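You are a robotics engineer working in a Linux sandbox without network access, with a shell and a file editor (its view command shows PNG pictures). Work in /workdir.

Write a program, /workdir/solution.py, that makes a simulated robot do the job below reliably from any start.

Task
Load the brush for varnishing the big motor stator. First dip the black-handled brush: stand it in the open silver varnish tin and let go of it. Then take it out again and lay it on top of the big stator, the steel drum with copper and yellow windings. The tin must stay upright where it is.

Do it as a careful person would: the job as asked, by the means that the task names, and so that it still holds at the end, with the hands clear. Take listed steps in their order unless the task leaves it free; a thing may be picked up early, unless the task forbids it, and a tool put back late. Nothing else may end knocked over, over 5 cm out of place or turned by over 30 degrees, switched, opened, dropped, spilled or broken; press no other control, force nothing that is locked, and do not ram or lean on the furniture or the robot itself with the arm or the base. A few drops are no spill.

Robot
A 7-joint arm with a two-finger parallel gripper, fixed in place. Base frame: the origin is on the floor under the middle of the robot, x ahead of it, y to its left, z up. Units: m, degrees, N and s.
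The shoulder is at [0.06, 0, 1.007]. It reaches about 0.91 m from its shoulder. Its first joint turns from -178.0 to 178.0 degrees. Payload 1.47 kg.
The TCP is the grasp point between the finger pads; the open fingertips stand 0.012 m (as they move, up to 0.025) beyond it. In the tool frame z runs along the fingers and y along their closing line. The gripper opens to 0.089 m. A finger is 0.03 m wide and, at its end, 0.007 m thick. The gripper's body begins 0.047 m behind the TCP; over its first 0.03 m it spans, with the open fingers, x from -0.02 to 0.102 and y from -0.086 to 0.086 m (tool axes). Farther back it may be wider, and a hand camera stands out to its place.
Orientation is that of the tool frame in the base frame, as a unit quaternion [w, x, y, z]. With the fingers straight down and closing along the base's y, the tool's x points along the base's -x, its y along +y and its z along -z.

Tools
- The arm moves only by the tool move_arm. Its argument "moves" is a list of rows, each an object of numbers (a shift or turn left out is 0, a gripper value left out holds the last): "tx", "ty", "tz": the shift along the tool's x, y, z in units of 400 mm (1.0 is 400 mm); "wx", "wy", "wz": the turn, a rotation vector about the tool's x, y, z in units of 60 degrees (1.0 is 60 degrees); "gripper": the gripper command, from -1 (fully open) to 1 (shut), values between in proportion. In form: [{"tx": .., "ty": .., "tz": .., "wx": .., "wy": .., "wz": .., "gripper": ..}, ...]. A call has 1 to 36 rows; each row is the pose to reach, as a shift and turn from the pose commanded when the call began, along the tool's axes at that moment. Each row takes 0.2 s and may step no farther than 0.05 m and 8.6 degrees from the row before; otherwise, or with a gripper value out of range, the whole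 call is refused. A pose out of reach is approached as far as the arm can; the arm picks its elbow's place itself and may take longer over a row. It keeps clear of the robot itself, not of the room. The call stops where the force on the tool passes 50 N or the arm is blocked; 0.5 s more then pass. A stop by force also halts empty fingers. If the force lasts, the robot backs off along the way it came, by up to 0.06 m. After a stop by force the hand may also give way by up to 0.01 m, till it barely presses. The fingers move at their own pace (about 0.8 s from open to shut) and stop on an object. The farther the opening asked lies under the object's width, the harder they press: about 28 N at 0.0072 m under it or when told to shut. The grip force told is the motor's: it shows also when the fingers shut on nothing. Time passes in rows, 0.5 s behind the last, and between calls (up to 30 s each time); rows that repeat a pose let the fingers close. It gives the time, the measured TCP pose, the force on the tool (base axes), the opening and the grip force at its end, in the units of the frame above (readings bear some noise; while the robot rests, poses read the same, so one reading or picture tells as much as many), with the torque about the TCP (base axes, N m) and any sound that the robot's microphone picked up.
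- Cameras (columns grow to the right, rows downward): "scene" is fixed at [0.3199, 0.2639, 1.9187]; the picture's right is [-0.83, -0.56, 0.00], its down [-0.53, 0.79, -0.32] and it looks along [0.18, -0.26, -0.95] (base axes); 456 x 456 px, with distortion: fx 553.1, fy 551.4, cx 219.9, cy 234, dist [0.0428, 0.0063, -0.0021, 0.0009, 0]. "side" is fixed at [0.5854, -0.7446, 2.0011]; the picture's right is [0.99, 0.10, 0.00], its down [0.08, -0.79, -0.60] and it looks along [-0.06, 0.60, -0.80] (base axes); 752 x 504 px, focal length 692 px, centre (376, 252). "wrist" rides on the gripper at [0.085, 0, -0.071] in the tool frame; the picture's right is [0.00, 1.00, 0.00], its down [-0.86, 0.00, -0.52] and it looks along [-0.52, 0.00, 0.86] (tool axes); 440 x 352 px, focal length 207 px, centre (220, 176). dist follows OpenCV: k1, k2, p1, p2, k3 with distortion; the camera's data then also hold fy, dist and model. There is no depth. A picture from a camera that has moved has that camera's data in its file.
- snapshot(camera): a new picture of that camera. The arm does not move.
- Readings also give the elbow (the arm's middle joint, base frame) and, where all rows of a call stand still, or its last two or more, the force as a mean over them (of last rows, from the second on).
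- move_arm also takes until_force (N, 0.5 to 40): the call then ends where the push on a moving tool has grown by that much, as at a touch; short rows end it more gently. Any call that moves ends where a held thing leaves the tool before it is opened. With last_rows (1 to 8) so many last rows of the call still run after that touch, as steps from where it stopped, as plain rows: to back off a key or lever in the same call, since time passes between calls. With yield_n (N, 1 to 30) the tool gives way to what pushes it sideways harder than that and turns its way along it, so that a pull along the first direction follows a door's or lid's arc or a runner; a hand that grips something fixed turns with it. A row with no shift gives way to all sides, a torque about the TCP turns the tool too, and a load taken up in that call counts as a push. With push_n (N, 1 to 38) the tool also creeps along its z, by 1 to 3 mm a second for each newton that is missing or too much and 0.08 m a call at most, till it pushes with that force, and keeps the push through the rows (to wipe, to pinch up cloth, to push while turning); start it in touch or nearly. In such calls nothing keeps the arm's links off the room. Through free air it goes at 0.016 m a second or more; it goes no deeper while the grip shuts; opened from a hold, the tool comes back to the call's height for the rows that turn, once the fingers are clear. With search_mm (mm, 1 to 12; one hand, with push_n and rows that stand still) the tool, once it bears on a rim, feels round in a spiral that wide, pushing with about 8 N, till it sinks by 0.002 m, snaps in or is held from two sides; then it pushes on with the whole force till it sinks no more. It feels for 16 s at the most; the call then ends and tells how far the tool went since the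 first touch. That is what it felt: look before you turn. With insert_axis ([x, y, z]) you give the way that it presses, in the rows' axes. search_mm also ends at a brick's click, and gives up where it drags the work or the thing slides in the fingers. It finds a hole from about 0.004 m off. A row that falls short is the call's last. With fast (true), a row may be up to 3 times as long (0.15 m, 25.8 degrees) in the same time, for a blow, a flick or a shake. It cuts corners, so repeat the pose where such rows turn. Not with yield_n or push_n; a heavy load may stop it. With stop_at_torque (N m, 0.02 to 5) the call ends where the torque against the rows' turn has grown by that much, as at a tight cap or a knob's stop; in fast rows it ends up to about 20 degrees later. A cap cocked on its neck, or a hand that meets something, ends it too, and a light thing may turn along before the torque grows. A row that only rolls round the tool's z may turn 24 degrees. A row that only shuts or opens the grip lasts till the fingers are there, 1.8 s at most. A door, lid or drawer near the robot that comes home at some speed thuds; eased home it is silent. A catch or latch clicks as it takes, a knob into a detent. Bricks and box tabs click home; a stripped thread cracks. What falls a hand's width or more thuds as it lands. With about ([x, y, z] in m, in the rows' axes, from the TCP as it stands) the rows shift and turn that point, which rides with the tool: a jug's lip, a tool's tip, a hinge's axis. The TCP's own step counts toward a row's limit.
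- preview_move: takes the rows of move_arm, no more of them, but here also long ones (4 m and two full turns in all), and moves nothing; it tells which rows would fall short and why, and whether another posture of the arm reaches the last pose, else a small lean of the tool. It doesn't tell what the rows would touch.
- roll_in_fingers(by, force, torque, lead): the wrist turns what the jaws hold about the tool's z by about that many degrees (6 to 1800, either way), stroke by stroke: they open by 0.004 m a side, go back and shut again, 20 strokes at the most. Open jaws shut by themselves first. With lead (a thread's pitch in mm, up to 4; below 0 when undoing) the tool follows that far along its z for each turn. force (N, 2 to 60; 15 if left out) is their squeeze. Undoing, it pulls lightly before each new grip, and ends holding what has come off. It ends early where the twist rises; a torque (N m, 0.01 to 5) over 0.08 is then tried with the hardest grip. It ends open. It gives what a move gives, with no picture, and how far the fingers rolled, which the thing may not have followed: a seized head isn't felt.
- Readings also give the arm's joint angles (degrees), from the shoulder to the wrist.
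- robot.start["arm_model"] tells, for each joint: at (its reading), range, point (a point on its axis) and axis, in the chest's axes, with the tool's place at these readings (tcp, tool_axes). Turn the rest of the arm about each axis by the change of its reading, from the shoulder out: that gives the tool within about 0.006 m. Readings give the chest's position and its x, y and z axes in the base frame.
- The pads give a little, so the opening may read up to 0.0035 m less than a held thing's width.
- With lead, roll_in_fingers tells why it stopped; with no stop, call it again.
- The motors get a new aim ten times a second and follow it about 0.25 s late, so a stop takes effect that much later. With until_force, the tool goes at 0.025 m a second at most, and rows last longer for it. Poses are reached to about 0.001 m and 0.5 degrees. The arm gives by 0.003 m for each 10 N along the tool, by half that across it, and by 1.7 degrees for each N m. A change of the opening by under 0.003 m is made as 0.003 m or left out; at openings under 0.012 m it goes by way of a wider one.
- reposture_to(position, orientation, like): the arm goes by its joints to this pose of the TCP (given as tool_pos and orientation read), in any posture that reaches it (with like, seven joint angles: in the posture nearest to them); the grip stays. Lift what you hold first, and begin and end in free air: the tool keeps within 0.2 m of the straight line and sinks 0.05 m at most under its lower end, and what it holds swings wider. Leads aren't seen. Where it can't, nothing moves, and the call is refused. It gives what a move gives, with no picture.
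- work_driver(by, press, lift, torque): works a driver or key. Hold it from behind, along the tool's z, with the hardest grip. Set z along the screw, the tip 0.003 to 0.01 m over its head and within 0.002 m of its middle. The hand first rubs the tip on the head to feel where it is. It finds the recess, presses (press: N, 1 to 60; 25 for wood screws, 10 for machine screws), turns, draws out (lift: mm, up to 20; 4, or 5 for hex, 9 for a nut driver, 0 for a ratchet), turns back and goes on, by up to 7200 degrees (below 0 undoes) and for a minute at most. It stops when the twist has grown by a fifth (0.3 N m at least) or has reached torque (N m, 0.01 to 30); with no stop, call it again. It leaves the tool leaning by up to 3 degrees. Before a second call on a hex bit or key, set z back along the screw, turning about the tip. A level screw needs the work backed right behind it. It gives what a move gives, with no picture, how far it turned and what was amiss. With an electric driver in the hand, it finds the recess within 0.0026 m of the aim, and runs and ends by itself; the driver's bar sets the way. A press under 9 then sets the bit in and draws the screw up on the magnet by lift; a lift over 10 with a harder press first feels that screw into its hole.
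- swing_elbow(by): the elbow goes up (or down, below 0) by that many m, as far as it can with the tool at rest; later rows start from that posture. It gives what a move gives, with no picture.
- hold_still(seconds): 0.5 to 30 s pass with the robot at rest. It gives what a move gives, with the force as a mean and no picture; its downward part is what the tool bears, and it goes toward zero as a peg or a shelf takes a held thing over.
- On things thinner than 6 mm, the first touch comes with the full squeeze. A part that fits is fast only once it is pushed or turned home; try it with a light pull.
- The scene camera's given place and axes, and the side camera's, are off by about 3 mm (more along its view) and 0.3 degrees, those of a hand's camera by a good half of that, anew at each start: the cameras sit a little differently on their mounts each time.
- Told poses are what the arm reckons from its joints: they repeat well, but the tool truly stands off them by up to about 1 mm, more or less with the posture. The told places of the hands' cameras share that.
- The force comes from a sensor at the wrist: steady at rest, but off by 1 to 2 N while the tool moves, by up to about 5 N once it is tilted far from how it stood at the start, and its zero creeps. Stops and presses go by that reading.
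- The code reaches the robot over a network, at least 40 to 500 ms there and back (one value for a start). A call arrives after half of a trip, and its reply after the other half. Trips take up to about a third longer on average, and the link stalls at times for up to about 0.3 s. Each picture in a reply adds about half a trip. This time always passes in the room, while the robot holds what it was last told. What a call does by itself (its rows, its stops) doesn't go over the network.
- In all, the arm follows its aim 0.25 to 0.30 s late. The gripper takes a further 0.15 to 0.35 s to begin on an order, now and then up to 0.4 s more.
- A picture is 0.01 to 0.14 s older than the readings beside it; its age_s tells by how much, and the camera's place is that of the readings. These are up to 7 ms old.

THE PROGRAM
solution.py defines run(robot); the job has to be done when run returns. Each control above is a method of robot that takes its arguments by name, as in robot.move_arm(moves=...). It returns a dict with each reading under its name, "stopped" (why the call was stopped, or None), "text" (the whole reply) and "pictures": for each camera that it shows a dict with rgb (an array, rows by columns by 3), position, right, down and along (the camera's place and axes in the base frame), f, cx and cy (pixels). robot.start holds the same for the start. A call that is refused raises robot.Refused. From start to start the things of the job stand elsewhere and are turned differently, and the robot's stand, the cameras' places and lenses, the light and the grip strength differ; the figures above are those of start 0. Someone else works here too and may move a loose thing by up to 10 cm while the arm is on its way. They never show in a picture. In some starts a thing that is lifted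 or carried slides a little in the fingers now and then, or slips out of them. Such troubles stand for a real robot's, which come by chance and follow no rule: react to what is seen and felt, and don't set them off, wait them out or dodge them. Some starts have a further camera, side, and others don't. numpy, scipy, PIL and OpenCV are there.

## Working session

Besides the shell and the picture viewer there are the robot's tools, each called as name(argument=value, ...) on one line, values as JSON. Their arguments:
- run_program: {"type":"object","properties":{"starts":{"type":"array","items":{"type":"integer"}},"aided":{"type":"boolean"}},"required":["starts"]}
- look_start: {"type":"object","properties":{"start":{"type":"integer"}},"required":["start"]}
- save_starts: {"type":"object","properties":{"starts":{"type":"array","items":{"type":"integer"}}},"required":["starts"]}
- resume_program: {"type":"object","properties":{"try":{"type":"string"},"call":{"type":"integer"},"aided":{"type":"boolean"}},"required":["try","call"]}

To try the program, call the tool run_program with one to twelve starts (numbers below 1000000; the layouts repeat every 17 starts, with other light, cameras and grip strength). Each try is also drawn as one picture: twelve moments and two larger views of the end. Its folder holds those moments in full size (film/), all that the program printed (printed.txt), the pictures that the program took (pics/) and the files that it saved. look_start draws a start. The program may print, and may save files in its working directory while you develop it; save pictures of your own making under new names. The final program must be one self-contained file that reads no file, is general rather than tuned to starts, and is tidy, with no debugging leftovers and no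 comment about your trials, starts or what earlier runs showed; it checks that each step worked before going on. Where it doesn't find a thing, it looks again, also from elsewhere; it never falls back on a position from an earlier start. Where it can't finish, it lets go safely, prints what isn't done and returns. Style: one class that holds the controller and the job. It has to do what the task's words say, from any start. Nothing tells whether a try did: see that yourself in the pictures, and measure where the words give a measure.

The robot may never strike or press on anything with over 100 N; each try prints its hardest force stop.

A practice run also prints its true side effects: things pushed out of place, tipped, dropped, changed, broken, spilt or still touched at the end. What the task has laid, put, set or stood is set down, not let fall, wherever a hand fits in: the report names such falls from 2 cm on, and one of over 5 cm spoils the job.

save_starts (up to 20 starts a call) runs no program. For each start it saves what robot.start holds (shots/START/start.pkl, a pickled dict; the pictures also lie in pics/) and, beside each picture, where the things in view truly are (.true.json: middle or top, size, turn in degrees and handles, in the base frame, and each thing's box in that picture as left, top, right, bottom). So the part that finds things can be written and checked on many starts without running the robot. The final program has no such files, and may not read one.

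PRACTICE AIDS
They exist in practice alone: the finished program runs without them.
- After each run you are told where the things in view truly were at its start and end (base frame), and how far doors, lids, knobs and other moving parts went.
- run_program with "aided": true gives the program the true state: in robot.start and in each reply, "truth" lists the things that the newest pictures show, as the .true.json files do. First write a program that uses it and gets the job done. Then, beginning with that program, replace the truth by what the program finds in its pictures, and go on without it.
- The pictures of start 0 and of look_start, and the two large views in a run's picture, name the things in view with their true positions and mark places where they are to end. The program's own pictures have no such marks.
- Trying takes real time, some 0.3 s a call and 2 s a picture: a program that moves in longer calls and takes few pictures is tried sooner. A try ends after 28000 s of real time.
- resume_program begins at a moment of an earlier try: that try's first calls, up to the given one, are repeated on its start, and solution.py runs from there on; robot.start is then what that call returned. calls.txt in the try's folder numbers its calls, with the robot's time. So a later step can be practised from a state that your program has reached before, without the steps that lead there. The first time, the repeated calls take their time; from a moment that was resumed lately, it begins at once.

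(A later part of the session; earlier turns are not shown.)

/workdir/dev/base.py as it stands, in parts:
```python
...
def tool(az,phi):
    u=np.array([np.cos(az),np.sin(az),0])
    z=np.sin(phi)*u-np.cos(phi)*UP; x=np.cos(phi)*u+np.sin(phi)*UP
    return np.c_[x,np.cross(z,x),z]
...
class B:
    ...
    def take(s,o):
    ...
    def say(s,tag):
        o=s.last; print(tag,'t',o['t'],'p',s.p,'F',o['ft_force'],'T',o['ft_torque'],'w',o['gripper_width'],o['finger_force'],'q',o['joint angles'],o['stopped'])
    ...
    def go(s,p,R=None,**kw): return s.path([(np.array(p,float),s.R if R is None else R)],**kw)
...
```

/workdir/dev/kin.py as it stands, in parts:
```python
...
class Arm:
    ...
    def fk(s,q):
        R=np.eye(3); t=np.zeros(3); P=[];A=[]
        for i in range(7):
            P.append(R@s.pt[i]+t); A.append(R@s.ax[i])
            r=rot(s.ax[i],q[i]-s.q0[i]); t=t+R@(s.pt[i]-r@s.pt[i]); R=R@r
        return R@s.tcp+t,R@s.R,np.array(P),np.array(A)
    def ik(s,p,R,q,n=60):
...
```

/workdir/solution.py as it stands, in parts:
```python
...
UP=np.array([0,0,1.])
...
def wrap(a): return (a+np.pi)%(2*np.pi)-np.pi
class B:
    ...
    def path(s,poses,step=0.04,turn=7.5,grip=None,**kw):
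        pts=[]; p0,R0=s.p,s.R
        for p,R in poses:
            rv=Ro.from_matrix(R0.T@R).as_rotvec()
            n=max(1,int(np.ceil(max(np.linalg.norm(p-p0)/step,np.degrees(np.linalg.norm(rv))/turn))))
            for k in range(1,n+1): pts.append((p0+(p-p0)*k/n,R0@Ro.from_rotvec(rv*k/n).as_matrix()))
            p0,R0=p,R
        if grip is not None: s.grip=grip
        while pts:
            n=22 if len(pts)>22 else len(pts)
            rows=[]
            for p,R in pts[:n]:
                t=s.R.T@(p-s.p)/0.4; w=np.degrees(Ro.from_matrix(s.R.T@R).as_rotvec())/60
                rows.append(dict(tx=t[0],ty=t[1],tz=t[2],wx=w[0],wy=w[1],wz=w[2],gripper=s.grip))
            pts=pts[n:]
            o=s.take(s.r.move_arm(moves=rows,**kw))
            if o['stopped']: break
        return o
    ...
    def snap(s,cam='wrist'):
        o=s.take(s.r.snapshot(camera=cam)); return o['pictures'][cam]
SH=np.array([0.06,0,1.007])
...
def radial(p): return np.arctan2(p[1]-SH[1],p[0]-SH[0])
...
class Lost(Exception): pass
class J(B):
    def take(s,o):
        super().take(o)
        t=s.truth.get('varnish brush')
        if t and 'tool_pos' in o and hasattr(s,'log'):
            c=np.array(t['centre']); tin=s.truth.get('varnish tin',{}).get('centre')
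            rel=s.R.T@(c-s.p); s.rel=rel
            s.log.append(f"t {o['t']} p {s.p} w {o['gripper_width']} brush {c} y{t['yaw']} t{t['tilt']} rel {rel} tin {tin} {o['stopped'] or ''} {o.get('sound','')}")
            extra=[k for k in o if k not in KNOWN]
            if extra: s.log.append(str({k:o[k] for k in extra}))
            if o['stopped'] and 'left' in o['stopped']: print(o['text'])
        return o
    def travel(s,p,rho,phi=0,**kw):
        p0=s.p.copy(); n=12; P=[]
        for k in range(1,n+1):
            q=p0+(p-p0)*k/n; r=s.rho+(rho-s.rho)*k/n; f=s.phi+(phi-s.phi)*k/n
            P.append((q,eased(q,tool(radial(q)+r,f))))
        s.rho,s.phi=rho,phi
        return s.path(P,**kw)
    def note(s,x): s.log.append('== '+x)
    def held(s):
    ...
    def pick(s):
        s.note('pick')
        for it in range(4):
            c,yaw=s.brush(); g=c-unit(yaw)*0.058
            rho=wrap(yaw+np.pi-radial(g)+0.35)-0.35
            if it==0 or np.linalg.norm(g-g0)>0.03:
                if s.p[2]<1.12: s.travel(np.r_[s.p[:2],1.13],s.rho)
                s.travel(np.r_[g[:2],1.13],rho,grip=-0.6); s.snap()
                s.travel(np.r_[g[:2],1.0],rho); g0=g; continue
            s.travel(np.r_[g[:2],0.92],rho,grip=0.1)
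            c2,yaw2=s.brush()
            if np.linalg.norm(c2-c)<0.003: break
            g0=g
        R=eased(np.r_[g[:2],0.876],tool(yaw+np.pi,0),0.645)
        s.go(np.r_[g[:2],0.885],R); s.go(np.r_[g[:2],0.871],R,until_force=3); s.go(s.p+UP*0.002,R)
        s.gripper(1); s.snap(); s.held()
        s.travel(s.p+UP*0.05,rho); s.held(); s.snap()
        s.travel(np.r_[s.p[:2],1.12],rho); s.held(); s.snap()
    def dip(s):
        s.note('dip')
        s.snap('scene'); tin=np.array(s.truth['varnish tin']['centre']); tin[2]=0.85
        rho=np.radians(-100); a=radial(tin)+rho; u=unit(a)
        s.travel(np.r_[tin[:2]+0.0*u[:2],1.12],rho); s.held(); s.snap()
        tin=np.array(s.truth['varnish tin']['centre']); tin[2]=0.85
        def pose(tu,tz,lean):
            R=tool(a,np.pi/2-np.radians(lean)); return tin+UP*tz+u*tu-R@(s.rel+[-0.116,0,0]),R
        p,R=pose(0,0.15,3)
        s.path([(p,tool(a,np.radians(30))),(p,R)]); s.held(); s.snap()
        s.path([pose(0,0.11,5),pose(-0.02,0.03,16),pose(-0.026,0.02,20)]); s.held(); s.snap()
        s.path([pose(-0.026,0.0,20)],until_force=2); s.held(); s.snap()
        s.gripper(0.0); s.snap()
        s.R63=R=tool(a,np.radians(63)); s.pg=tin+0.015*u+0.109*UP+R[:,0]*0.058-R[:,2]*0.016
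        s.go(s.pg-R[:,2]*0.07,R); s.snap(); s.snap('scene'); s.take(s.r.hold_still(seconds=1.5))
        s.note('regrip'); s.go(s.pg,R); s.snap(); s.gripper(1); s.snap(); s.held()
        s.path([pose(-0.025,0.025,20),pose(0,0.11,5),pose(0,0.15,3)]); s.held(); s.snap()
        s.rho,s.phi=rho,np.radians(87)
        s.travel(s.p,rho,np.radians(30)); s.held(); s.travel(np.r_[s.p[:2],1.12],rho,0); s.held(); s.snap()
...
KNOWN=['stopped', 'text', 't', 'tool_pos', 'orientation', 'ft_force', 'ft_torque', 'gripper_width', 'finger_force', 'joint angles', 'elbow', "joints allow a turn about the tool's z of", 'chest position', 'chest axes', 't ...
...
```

```bash
cd /workdir; ls runs/006_start0; cut -c1-260 runs/006_start0/log.txt | sed 's/  */ /g'
```

```text
calls.txt
film
film.png
log.txt
pics
printed.txt
solution.py
== pick
t 3.4 p [ 0.5531 -0.2009 1.13 ] w 0.0707 brush [ 0.61 -0.207 0.856] y-7.0 t4 rel [-0.0583 0.0009 0.2738] tin [0.277, 0.187, 0.915] 
t 6.6 p [ 0.5524 -0.1999 1. ] w 0.0707 brush [ 0.61 -0.207 0.856] y-7.0 t4 rel [-0.0572 -0.0001 0.1443] tin [0.277, 0.187, 0.915] 
t 10.0 p [ 0.5525 -0.1996 0.9202] w 0.04 brush [ 0.61 -0.207 0.856] y-7.0 t4 rel [-0.0578 -0.0003 0.0643] tin [0.277, 0.187, 0.915] 
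t 11.4 p [ 0.5517 -0.2 0.8847] w 0.04 brush [ 0.61 -0.207 0.856] y-7.0 t4 rel [-0.0589 0.0002 0.0283] tin [0.277, 0.187, 0.915] 
t 12.8 p [ 0.5529 -0.1993 0.874 ] w 0.04 brush [ 0.61 -0.207 0.856] y-7.0 t4 rel [-0.0576 -0.0006 0.018 ] tin [0.277, 0.187, 0.915] stopped in row 1: the force on the tool changed by as much as was asked; the commanded pose now lies on the row's line, as f
{'stopped in row 1': "the force on the tool changed by as much as was asked; the commanded pose now lies on the row's line, as far along as the tool got"}
t 13.7 p [ 0.5529 -0.1994 0.8761] w 0.04 brush [ 0.61 -0.207 0.856] y-7.0 t4 rel [-0.0576 -0.0005 0.0201] tin [0.277, 0.187, 0.915] 
t 15.1 p [ 0.5523 -0.1999 0.8761] w 0.02 brush [ 0.61 -0.207 0.856] y-7.0 t3 rel [-0.0581 0.0001 0.0201] tin [0.277, 0.187, 0.915] 
{'mean force': [0.23, -0.17, 0.01]}
t 18.3 p [ 0.5525 -0.2003 0.9262] w 0.02 brush [ 0.61 -0.207 0.906] y-7.0 t4 rel [-0.0579 0.0002 0.0203] tin [0.277, 0.187, 0.915] 
t 21.6 p [ 0.5526 -0.1996 1.119 ] w 0.02 brush [ 0.61 -0.207 1.099] y-7.0 t3 rel [-0.0579 -0.0003 0.0199] tin [0.277, 0.187, 0.915] 
== dip
t 27.6 p [0.2996 0.1546 1.1208] w 0.02 brush [0.282 0.21 1.101] y107.0 t3 rel [-0.058 0.0005 0.0203] tin [0.277, 0.187, 0.915] 
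t 28.7 p [0.2774 0.1878 1.1203] w 0.02 brush [0.248 0.237 1.1 ] y121.0 t3 rel [-0.0575 -0.0001 0.0197] tin [0.277, 0.187, 0.915] 
t 32.2 p [0.2722 0.195 1.1762] w 0.0203 brush [0.273 0.196 1.112] y116.0 t74 rel [-0.0563 -0.0016 0.0308] tin [0.314, 0.169, 0.915] stopped in row 10: the arm was blocked (forearm on something outside); the commanded pose is now the measured one 
{'the forearm leant on something, up to 32 N': '', 'stops so far': 1, 'stopped in row 10': 'the arm was blocked (forearm on something outside); the commanded pose is now the measured one'}
t 33.3 p [0.2698 0.1949 1.1781] w 0.0203 brush [0.271 0.195 1.113] y115.0 t75 rel [-0.0571 -0.0007 0.0313] tin [0.319, 0.168, 0.918] stopped in row 2: the arm was blocked (upper arm on something outside); the commanded pose is now the measured one 
{'the forearm leant on something, up to 55 N': '', 'hardest press of base, trunk or arm so far': '43 N', 'stops so far': 2, 'stopped in row 2': 'the arm was blocked (upper arm on something outside); the commanded pose is now the measured one'}
t 34.5 p [0.2695 0.1927 1.1764] w 0.0203 brush [0.271 0.194 1.112] y114.0 t74 rel [-0.0565 -0.0011 0.0309] tin [0.319, 0.168, 0.918] stopped in row 1: the arm was blocked (upper arm on something outside); the commanded pose is now the measured one 
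{'the forearm leant on something, up to 45 N': '', 'hardest press of base, trunk or arm so far': '43 N', 'stops so far': 3, 'stopped in row 1': 'the arm was blocked (upper arm on something outside); the commanded pose is now the measured one'}
t 36.1 p [0.2695 0.1926 1.1763] w 0.0448 brush [0.294 0.112 0.907] y113.0 t88 rel [-0.1958 0.0244 0.2017] tin [0.32, 0.168, 0.919] 
{'mean force': [0.96, -1.6, -0.73], 'the upper arm leant on something, up to 9 N': '', 'hardest press of base, trunk or arm so far': '43 N', 'stops so far': 3}
t 37.2 p [0.2689 0.1927 1.1746] w 0.0448 brush [0.294 0.106 0.905] y110.0 t86 rel [-0.1916 0.0291 0.208 ] tin [0.321, 0.168, 0.919] stopped in row 2: the arm was blocked (upper arm on something outside); the commanded pose is now the measured one 
{'the forearm leant on something, up to 37 N': '', 'hardest press of base, trunk or arm so far': '43 N', 'stops so far': 4, 'stopped in row 2': 'the arm was blocked (upper arm on something outside); the commanded pose is now the measured one'}
t 39.6 p [0.2689 0.1927 1.1746] w 0.0448 brush [0.294 0.106 0.905] y109.0 t86 rel [-0.1915 0.0284 0.2082] tin [0.321, 0.168, 0.919] 
{'mean force': [1.13, -1.58, -0.9], 'the forearm leant on something, up to 11 N': '', 'hardest press of base, trunk or arm so far': '43 N', 'stops so far': 4}
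== regrip
t 40.5 p [0.2688 0.1918 1.1724] w 0.0448 brush [0.298 0.095 0.902] y107.0 t84 rel [-0.1843 0.0337 0.2196] tin [0.323, 0.167, 0.92] stopped in row 2: the arm was blocked (upper arm on something outside); the commanded pose is now the measured one 
{'the forearm leant on something, up to 68 N': '', 'hardest press of base, trunk or arm so far': '58 N', 'stops so far': 5, 'stopped in row 2': 'the arm was blocked (upper arm on something outside); the commanded pose is now the measured one'}
t 42.4 p [0.2687 0.1917 1.1722] w 0.0 brush [ 0.206 -0.251 0.124] y-133.0 t95 rel [-0.7295 0.31 0.8188] tin [0.323, 0.168, 0.92] 
{'mean force': [1.01, -1.57, -0.73], 'the upper arm leant on something, up to 10 N': '', 'heard': 'thud, thud', 'hardest press of base, trunk or arm so far': '58 N', 'stops so far': 5}
== LOST
t 45.2 p [0.2688 0.1916 1.1721] w 0.0 brush [ 0.242 -0.438 0.006] y102.0 t4 rel [-0.7389 0.3834 1.0315] tin [0.323, 0.168, 0.92] 
{'mean force': [0.93, -1.55, -0.79], 'the upper arm leant on something, up to 7 N': '', 'heard': 'thud', 'hardest press of base, trunk or arm so far': '58 N', 'stops so far': 5}
t 46.6 p [0.2688 0.1916 1.1721] w 0.0 brush [ 0.242 -0.438 0.006] y102.0 t4 rel [-0.7389 0.3834 1.0315] tin [0.324, 0.168, 0.92] 
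{'mean force': [0.92, -1.53, -0.78], 'the forearm leant on something, up to 6 N': '', 'hardest press of base, trunk or arm so far': '58 N', 'stops so far': 5}
```

View /workdir/runs/006_start0/film.png

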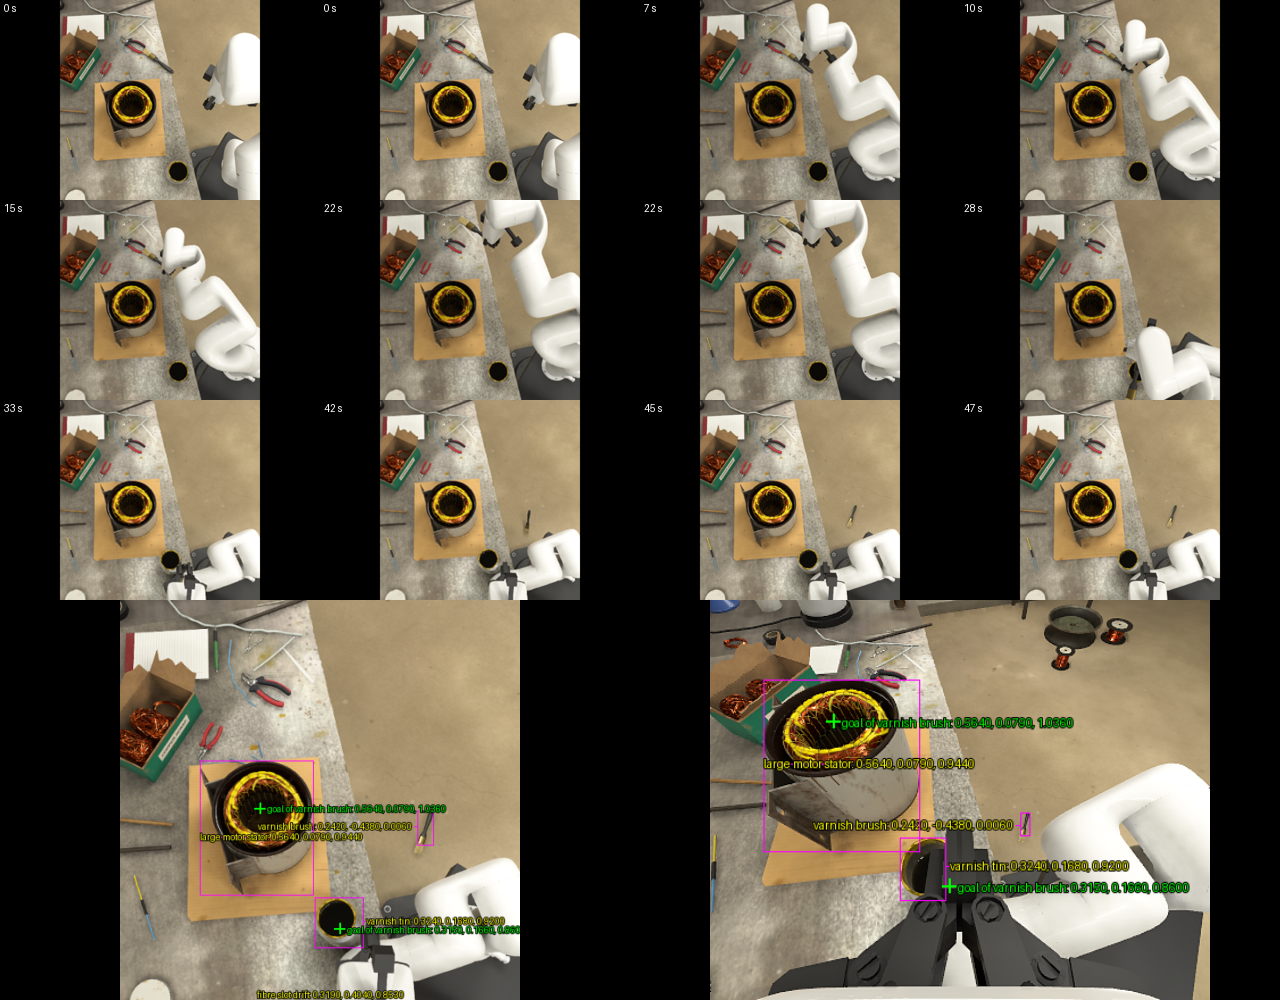

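```bash
cd /workdir; cp solution.py dev/aided1.py; for s in 2 3 4 5 6; do echo "-- $s"; grep -v '^{' runs/006_start$s/log.txt | sed 's/  */ /g' | awk '{print}' | grep -o 'rel \[[^]]*\]\|==.*' | tr '\n' ' ' | sed 's/rel //g; s/0\.0/./g' ; echo; grep '^{' runs/006_start$s/log.txt | grep -v "mean force\|as was asked" | cut -c1-200; done
cat dev/base.py > solution.py; sed -n '/^def rot/,/^def truth/p' dev/kin.py | head -n -1 >> solution.py; cat >> solution.py <<'E'
def quat(R):
    x,y,z,w=Ro.from_matrix(R).as_quat(); return [w,x,y,z]
def run(robot):
    s=B(robot); arm=Arm(robot.start)
    def rep(tag,q):
        p,R,P,A=arm.fk(np.radians(q)); t=s.last['t']
        try:
            o=s.take(robot.reposture_to(position=list(p),orientation=quat(R),like=list(map(float,q))))
        except robot.Refused as e: print(tag,'refused',e); return
        print(tag,'dt %.1f'%(o['t']-t),'dp',s.p-p,'dq',np.array(o['joint angles'])-q,o['stopped'],[k for k in o if k not in robot.start])
    o=s.take(robot.swing_elbow(by=0.2)); s.say('swing'); print(o['elbow'],[k for k in o if k not in robot.start])
    rep('a',np.array([0,-20,0,90,0,110,150.]))
    rep('b',np.array([10,-20,0,90,0,110,140.]))
    rep('c',np.array([10,-20,10,90,0,110,140.]))
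    rep('d',np.array([10,-20,10,90,0,110,-140.]))
    rep('e',np.array([30,-20,10,90,0,110,100.]))
    rep('f',np.array([19.5, -16.4, 52.8, 123.2, -60.4, 122.3, 117.2]))
    rep('g',np.array([-20,10,0,60,0,110,100.]))
    q=np.radians(s.last['joint angles'])
    for p,R in ((np.array([0.45,0,1.2]),tool(-1.7,0)),(np.array([0.3,0.2,1.2]),tool(-1.0,0)),(np.array([0.3,0.2,1.2]),tool(-1.0,0.7)),(np.array([0.3,0.2,1.2]),tool(-1.0,1.4)),(np.array([0.3,0.2,1.2]),tool(-1.0,0))):
        p0,R0=s.p,s.R; q=np.radians(s.last['joint angles']); rv=Ro.from_matrix(R0.T@R).as_rotvec()
        for k in range(1,21): q=arm.ik(p0+(p-p0)*k/20,R0@Ro.from_rotvec(rv*k/20).as_matrix(),q)
        s.go(p,R); print('pred',np.degrees(q).round(),'got',s.last['joint angles'],s.last['elbow'])
E
```

```text
-- 2
== pick [.597 0.2952 0.3272] [-.226 -.596 0.2826] [-.564 .003 0.2752] [-.576 .006 0.1438] [-.58 -.004 .638] [-.586 .006 .313] [-.578 .003 .186] [-.584 .006 .199] [-.573 -.004 .202] [-.573 .003 .201] [-.578 .003 .204] == dip [-.575 0. .195] [-.576 -.001 .198] [-.576 -.001 .193] [-.572 -.004 .196] [-.579 -.002 .202] [-.622 .003 .227] [-.583 .012 .859] [-.585 .012 .855] == regrip [-.572 .001 .169] [-.569 -.006 .174] [-.571 .001 .175] [-.565 -.005 .169] [-.566 -.01 .173] == lay [-.56 -.005 .177] [-.567 -.002 .172] [-.567 -.008 .174] [-.566 .002 .193] [-.566 -0. .988] 
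-- 3
== pick [.021 0.151 0.298 ] [-0.1092 .426 0.2553] [-.599 .024 0.1418] [-.57 -.004 .654] [-.585 -.01 .277] [-.582 .004 .185] [-.584 .006 .202] [-.584 .005 .202] [-.576 -.001 .202] [-.577 .001 .203] == dip [-.584 -.004 .195] [-.58 .001 .198] [-.584 -.004 .202] [-.582 -.001 .204] [-.579 -.001 .195] [-.622 -.007 .227] [-.573 -.005 .861] [-.567 -.007 .858] == regrip [-.571 -.005 .157] [-.57 -.007 .156] [-.572 -.008 .16 ] [-.566 -.003 .158] [-.573 -.002 .157] == lay [-.573 -.001 .161] [-.57 .004 .154] [-.576 .001 .162] [-.568 -.009 .191] [-.561 -.005 .981] 
-- 4
== pick [-.062 .614 0.3124] [-0.1782 .461 0.2092] [-.975 .154 0.1203] [-.7 .05 .499] [-.616 .018 .22 ] [-.597 .011 .126] [-.608 .007 .128] [-.61 -.003 .132] [-.606 -.001 .127] [-.609 -.004 .133] == dip [-.608 .003 .13 ] [-.609 .001 .132] [-.605 .004 .131] [-.605 .003 .124] [-.608 -.001 .137] [-.604 .01 .15 ] [-.571 .002 .849] [-.571 .002 .848] == regrip [-.57 .011 .163] [-.572 0. .158] [-.57 .001 .166] [-.571 -.001 .166] [-.575 .001 .169] == lay [-.575 -.001 .165] [-.581 -.002 .164] [-.572 .002 .165] [-.572 .003 .194] [-.565 .15 .979] 
-- 5
== pick [-.205 .974 0.2625] [-.495 .213 0.1446] [-.564 .051 .659] [-.566 .011 .348] [-.588 -.003 .185] [-.589 -.006 .203] [-.584 -.01 .203] [-.582 -.011 .207] [-.582 .001 .202] == dip [-.586 -.006 .207] [-.584 -.005 .205] [-.593 -.008 .203] [-.589 -.005 .203] [-.586 -.001 .201] [-.639 -.014 .236] [-.575 -.001 .862] [-.578 -.001 .859] == regrip [-.57 .002 .17 ] [-.572 -.001 .171] [-.573 .006 .174] [-.564 0. .173] [-.564 -.001 .163] == lay [-.56 0. .169] [-.564 .004 .169] [-.564 0. .164] [-.564 .001 .184] [-.558 .066 .985] 
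-- 6
== pick [ 0.1237 -.767 0.3271] [-.503 .398 0.2824] [-.585 .006 0.2741] [-.582 .004 0.1445] [-.58 -.006 .636] [-.578 -.003 .281] [-.582 -.002 .215] [-.585 -.003 .23 ] [-.584 -.004 .23 ] [-.58 .007 .233] [-.587 .004 .229] == dip [-.596 -.014 .243] [-.598 .006 .236] [-.593 -.003 .235] [-.585 .003 .239] [-.584 .001 .234] [-.636 -.004 .267] [-.574 .008 .866] [-.579 .007 .872] == regrip [-.576 .004 .157] [-.571 .001 .139] [-.571 .005 .15 ] [-.58 0. .155] [-.58 .005 .153] == lay [-.584 .001 .149] [-.589 .004 .161] [-.587 .003 .154] [-.574 -.02 .178] [-.586 -.019 .977] 
```

run_program(starts=[0])

```text
start 0: the program ran to its end; ended at 32 s after 13 calls; force stops 0; side effects: none; picture: runs/007_start0/film.png
truly, at the start (base frame, m): varnish brush middle [0.61, -0.207, 0.856], turned -7.0 degrees; large motor stator middle [0.564, 0.079, 0.944], turned -38.0 degrees; varnish tin middle [0.277, 0.187, 0.915], turned -113.0 degrees
truly, at the end (base frame, m): varnish brush middle [0.61, -0.207, 0.856], turned -7.0 degrees; large motor stator middle [0.564, 0.079, 0.944], turned -38.0 degrees; varnish tin middle [0.277, 0.187, 0.915], turned -113.0 degrees; wire lacing hook middle [0.27, 0.351, 0.855], turned -149.0 degrees; small screwdriver middle [0.206, 0.362, 0.86], turned -133.0 degrees; fibre slot drift middle [0.319, 0.404, 0.853], turned 2.0 degrees; wooden tamping stick middle [0.2, 0.4, 0.861], turned -127.0 degrees; gas lighter middle [0.17, 0.428, 0.855], turned -133.0 degrees
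truly, parts that move: varnish brush bristles turns from -40 (shut) to 40 (open) degrees: 0.2 at the start, 0.2 to 0.2 on the way, 0.2 at the end
swing t 1.5 p [ 0.3142 -0.0611  1.1996] F [0.4, -0.2, 0.0] T [0.03, 0.07, 0.0] w 0.0887 0.1 q [-38.5, -36.1, 13.4, 108.4, 8.2, 106.9, 154.7] None
[-0.0349, 0.0909, 1.2739] ['out of reach, approached as far as the arm can']
a dt 1.6 dp [-0.0001  0.     -0.0001] dq [-1.4  0.   1.   0.   0.3  0.  -0.5] None []
b dt 1.1 dp [0.0002 0.0003 0.0002] dq [-1.5  0.1  1.1 -0.1  0.2  0.1 -0.5] None []
c dt 1.1 dp [-0.0001  0.0003 -0.0002] dq [ 2.   0.1 -1.5  0.1 -0.3 -0.1  0.7] None []
d dt 6.3 dp [ 0.     -0.0002  0.0001] dq [ 2.4  0.4 -1.7 -0.3 -0.5  0.3  0.7] None []
e dt 5.6 dp [-0.0001 -0.0002  0.0002] dq [ 0.   0.   0.   0.  -0.1  0.   0. ] None []
f dt 2.0 dp [-0.0001 -0.     -0.0004] dq [-0.8 -0.4  0.6  0.2  0.2 -0.4 -0.2] None []
g dt 2.1 dp [-0.0003 -0.      0.0004] dq [-3.7  0.2  4.6 -0.4 -0.9  0.3  0.4] None []
pred [-15. -12.  13.  90.   3. 101.  95.] got [-9.9, -11.9, 8.2, 90.6, 1.6, 101.0, 95.7] [0.0518, 0.0089, 1.3039]
pred [  6. -29.  21. 102.  10. 104.  85.] got [5.4, -28.4, 21.6, 102.0, 10.5, 104.4, 84.7] [-0.038, 0.01, 1.288]
pred [  2. -31.  45. 105. -19. 104.  95.] got [1.6, -30.5, 45.1, 104.6, -18.9, 104.0, 95.1] [-0.058, 0.0341, 1.2778]
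pred [ -7. -35.  68. 117. -44. 105. 104.] got [0.1, -24.9, 66.6, 115.8, -49.6, 112.1, 109.8] [-0.045, 0.0479, 1.2808]
pred [ 12. -28.  17. 102.   8. 104.  87.] got [11.6, -27.6, 17.8, 102.3, 8.6, 104.1, 86.7] [-0.0329, -0.003, 1.2899]
```

```bash
cd /workdir; python3 - <<'E'
s=open('dev/aided1.py').read()
s=s.replace("n=22 if len(pts)>22 else len(pts)","n=min(8,len(pts))\n            if s.swivel()>25 and s.p[2]>1.05: s.take(s.r.swing_elbow(by=0.3))")
s=s.replace("            if o['stopped']: break","            if o['stopped'] and 'as was asked' not in o['stopped']: raise Lost()\n            if o['stopped']: break")
s=s.replace("    def note(s,x)","""    def swivel(s):
        j7=np.radians(s.last['joint angles'][6]); W=s.p+s.R@[-0.076*np.cos(j7),0.076*np.sin(j7),-0.247]-SH; n=W/np.linalg.norm(W)
        e=np.array(s.last['elbow'])-SH; e-=n*(e@n); u=UP-n*n[2]
        return np.degrees(np.arccos(np.clip(e@u/np.linalg.norm(e)/np.linalg.norm(u),-1,1)))
    def note(s,x)""")
s=s.replace("n=12; P=[]","n=int(np.ceil(max(np.linalg.norm(p-p0)/0.04,np.degrees(abs(rho-s.rho)+abs(phi-s.phi))/6,1))); P=[]")
s=s.replace("wrap(yaw+np.pi-radial(g)+0.35)-0.35","wrap(yaw+np.pi-radial(g))")
s=s.replace("""f"t {o['t']} p {s.p} w {o['gripper_width']} brush {c} y{t['yaw']} t{t['tilt']} rel {rel} tin {tin} {o['stopped'] or ''} {o.get('sound','')}")""",
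 """f"t {o['t']} p {s.p.round(3)} w {o['gripper_width']} brush {c} y{t['yaw']} t{t['tilt']} rel {(rel*1000).round()} tin {tin} sw {s.swivel():.0f} ez {o['elbow'][2]:.2f} j7 {o['joint angles'][6]} {(o['stopped'] or '')[:70]}")""")
s=s.replace("if k not in KNOWN]","if k not in KNOWN+['mean force'] and not k.startswith('stopped in')]")
s=s.replace("s.go(s.pg-R[:,2]*0.07,R); s.snap();","s.go(s.pg-R[:,2]*0.05,R); s.snap(); s.go(s.pg-R[:,2]*0.12,R); s.snap();")
open('solution.py','w').write(s); open('dev/aided2.py','w').write(s)
E
cat > dev/logsum.py <<'E'
import sys,re,glob,numpy as np
for d in sorted(glob.glob(f'/workdir/runs/{sys.argv[1]}_*'),key=lambda x:int(x.split('start')[1])):
    L=open(d+'/log.txt').read().split('\n'); prev=None; ph=''; out=[]; sw=0; ez=9
    for l in L:
        if l.startswith('=='): ph=l[3:]; out+=['LOST'] if ph=='LOST' else []; continue
        if l.startswith('{'):
            if 'out of reach' not in l or 'row' in l: out.append(l[:110])
            continue
        m=re.match(r't (\S+) p \[(.*?)\] w (\S+) brush \[(.*?)\] y(\S+) t(\S+) rel \[(.*?)\] tin (.*) sw (\S+) ez (\S+) j7 (\S+) ?(.*)',l)
        f=lambda x:np.array(x.replace(',',' ').split(),float)
        cur=dict(t=m[1],w=float(m[3]),b=f(m[4]),rel=f(m[7]),tin=f(m[8][1:-1]) if m[8]!='None' else None,l=l); sw=max(sw,float(m[9])); ez=min(ez,float(m[10]))
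        if prev:
            if cur['w']<0.025 and prev['w']<0.025:
                if np.linalg.norm(cur['rel']-prev['rel'])>2.5: out.append(f"{ph} SLIDE t{prev['t']}-{cur['t']} {prev['rel']}->{cur['rel']} tilt {m[6]} p {m[2]} w {cur['w']} {m[12]}")
            elif cur['w']>0.025 and prev['w']>0.025 and np.linalg.norm(cur['b']-prev['b'])>0.003: out.append(f"{ph} MOVED t{prev['t']}-{cur['t']} {prev['b']}->{cur['b']} y{m[5]} p {m[2]}")
            if cur['tin'] is not None and prev['tin'] is not None and np.linalg.norm(cur['tin']-prev['tin'])>0.002: out.append(f"{ph} TIN t{cur['t']} {prev['tin']}->{cur['tin']}")
        prev=cur
    print(d.split('/')[-1],'maxsw',sw,'minez',ez); 
    for o in out: print('    ',o)
E
```

```text
(no output)
```

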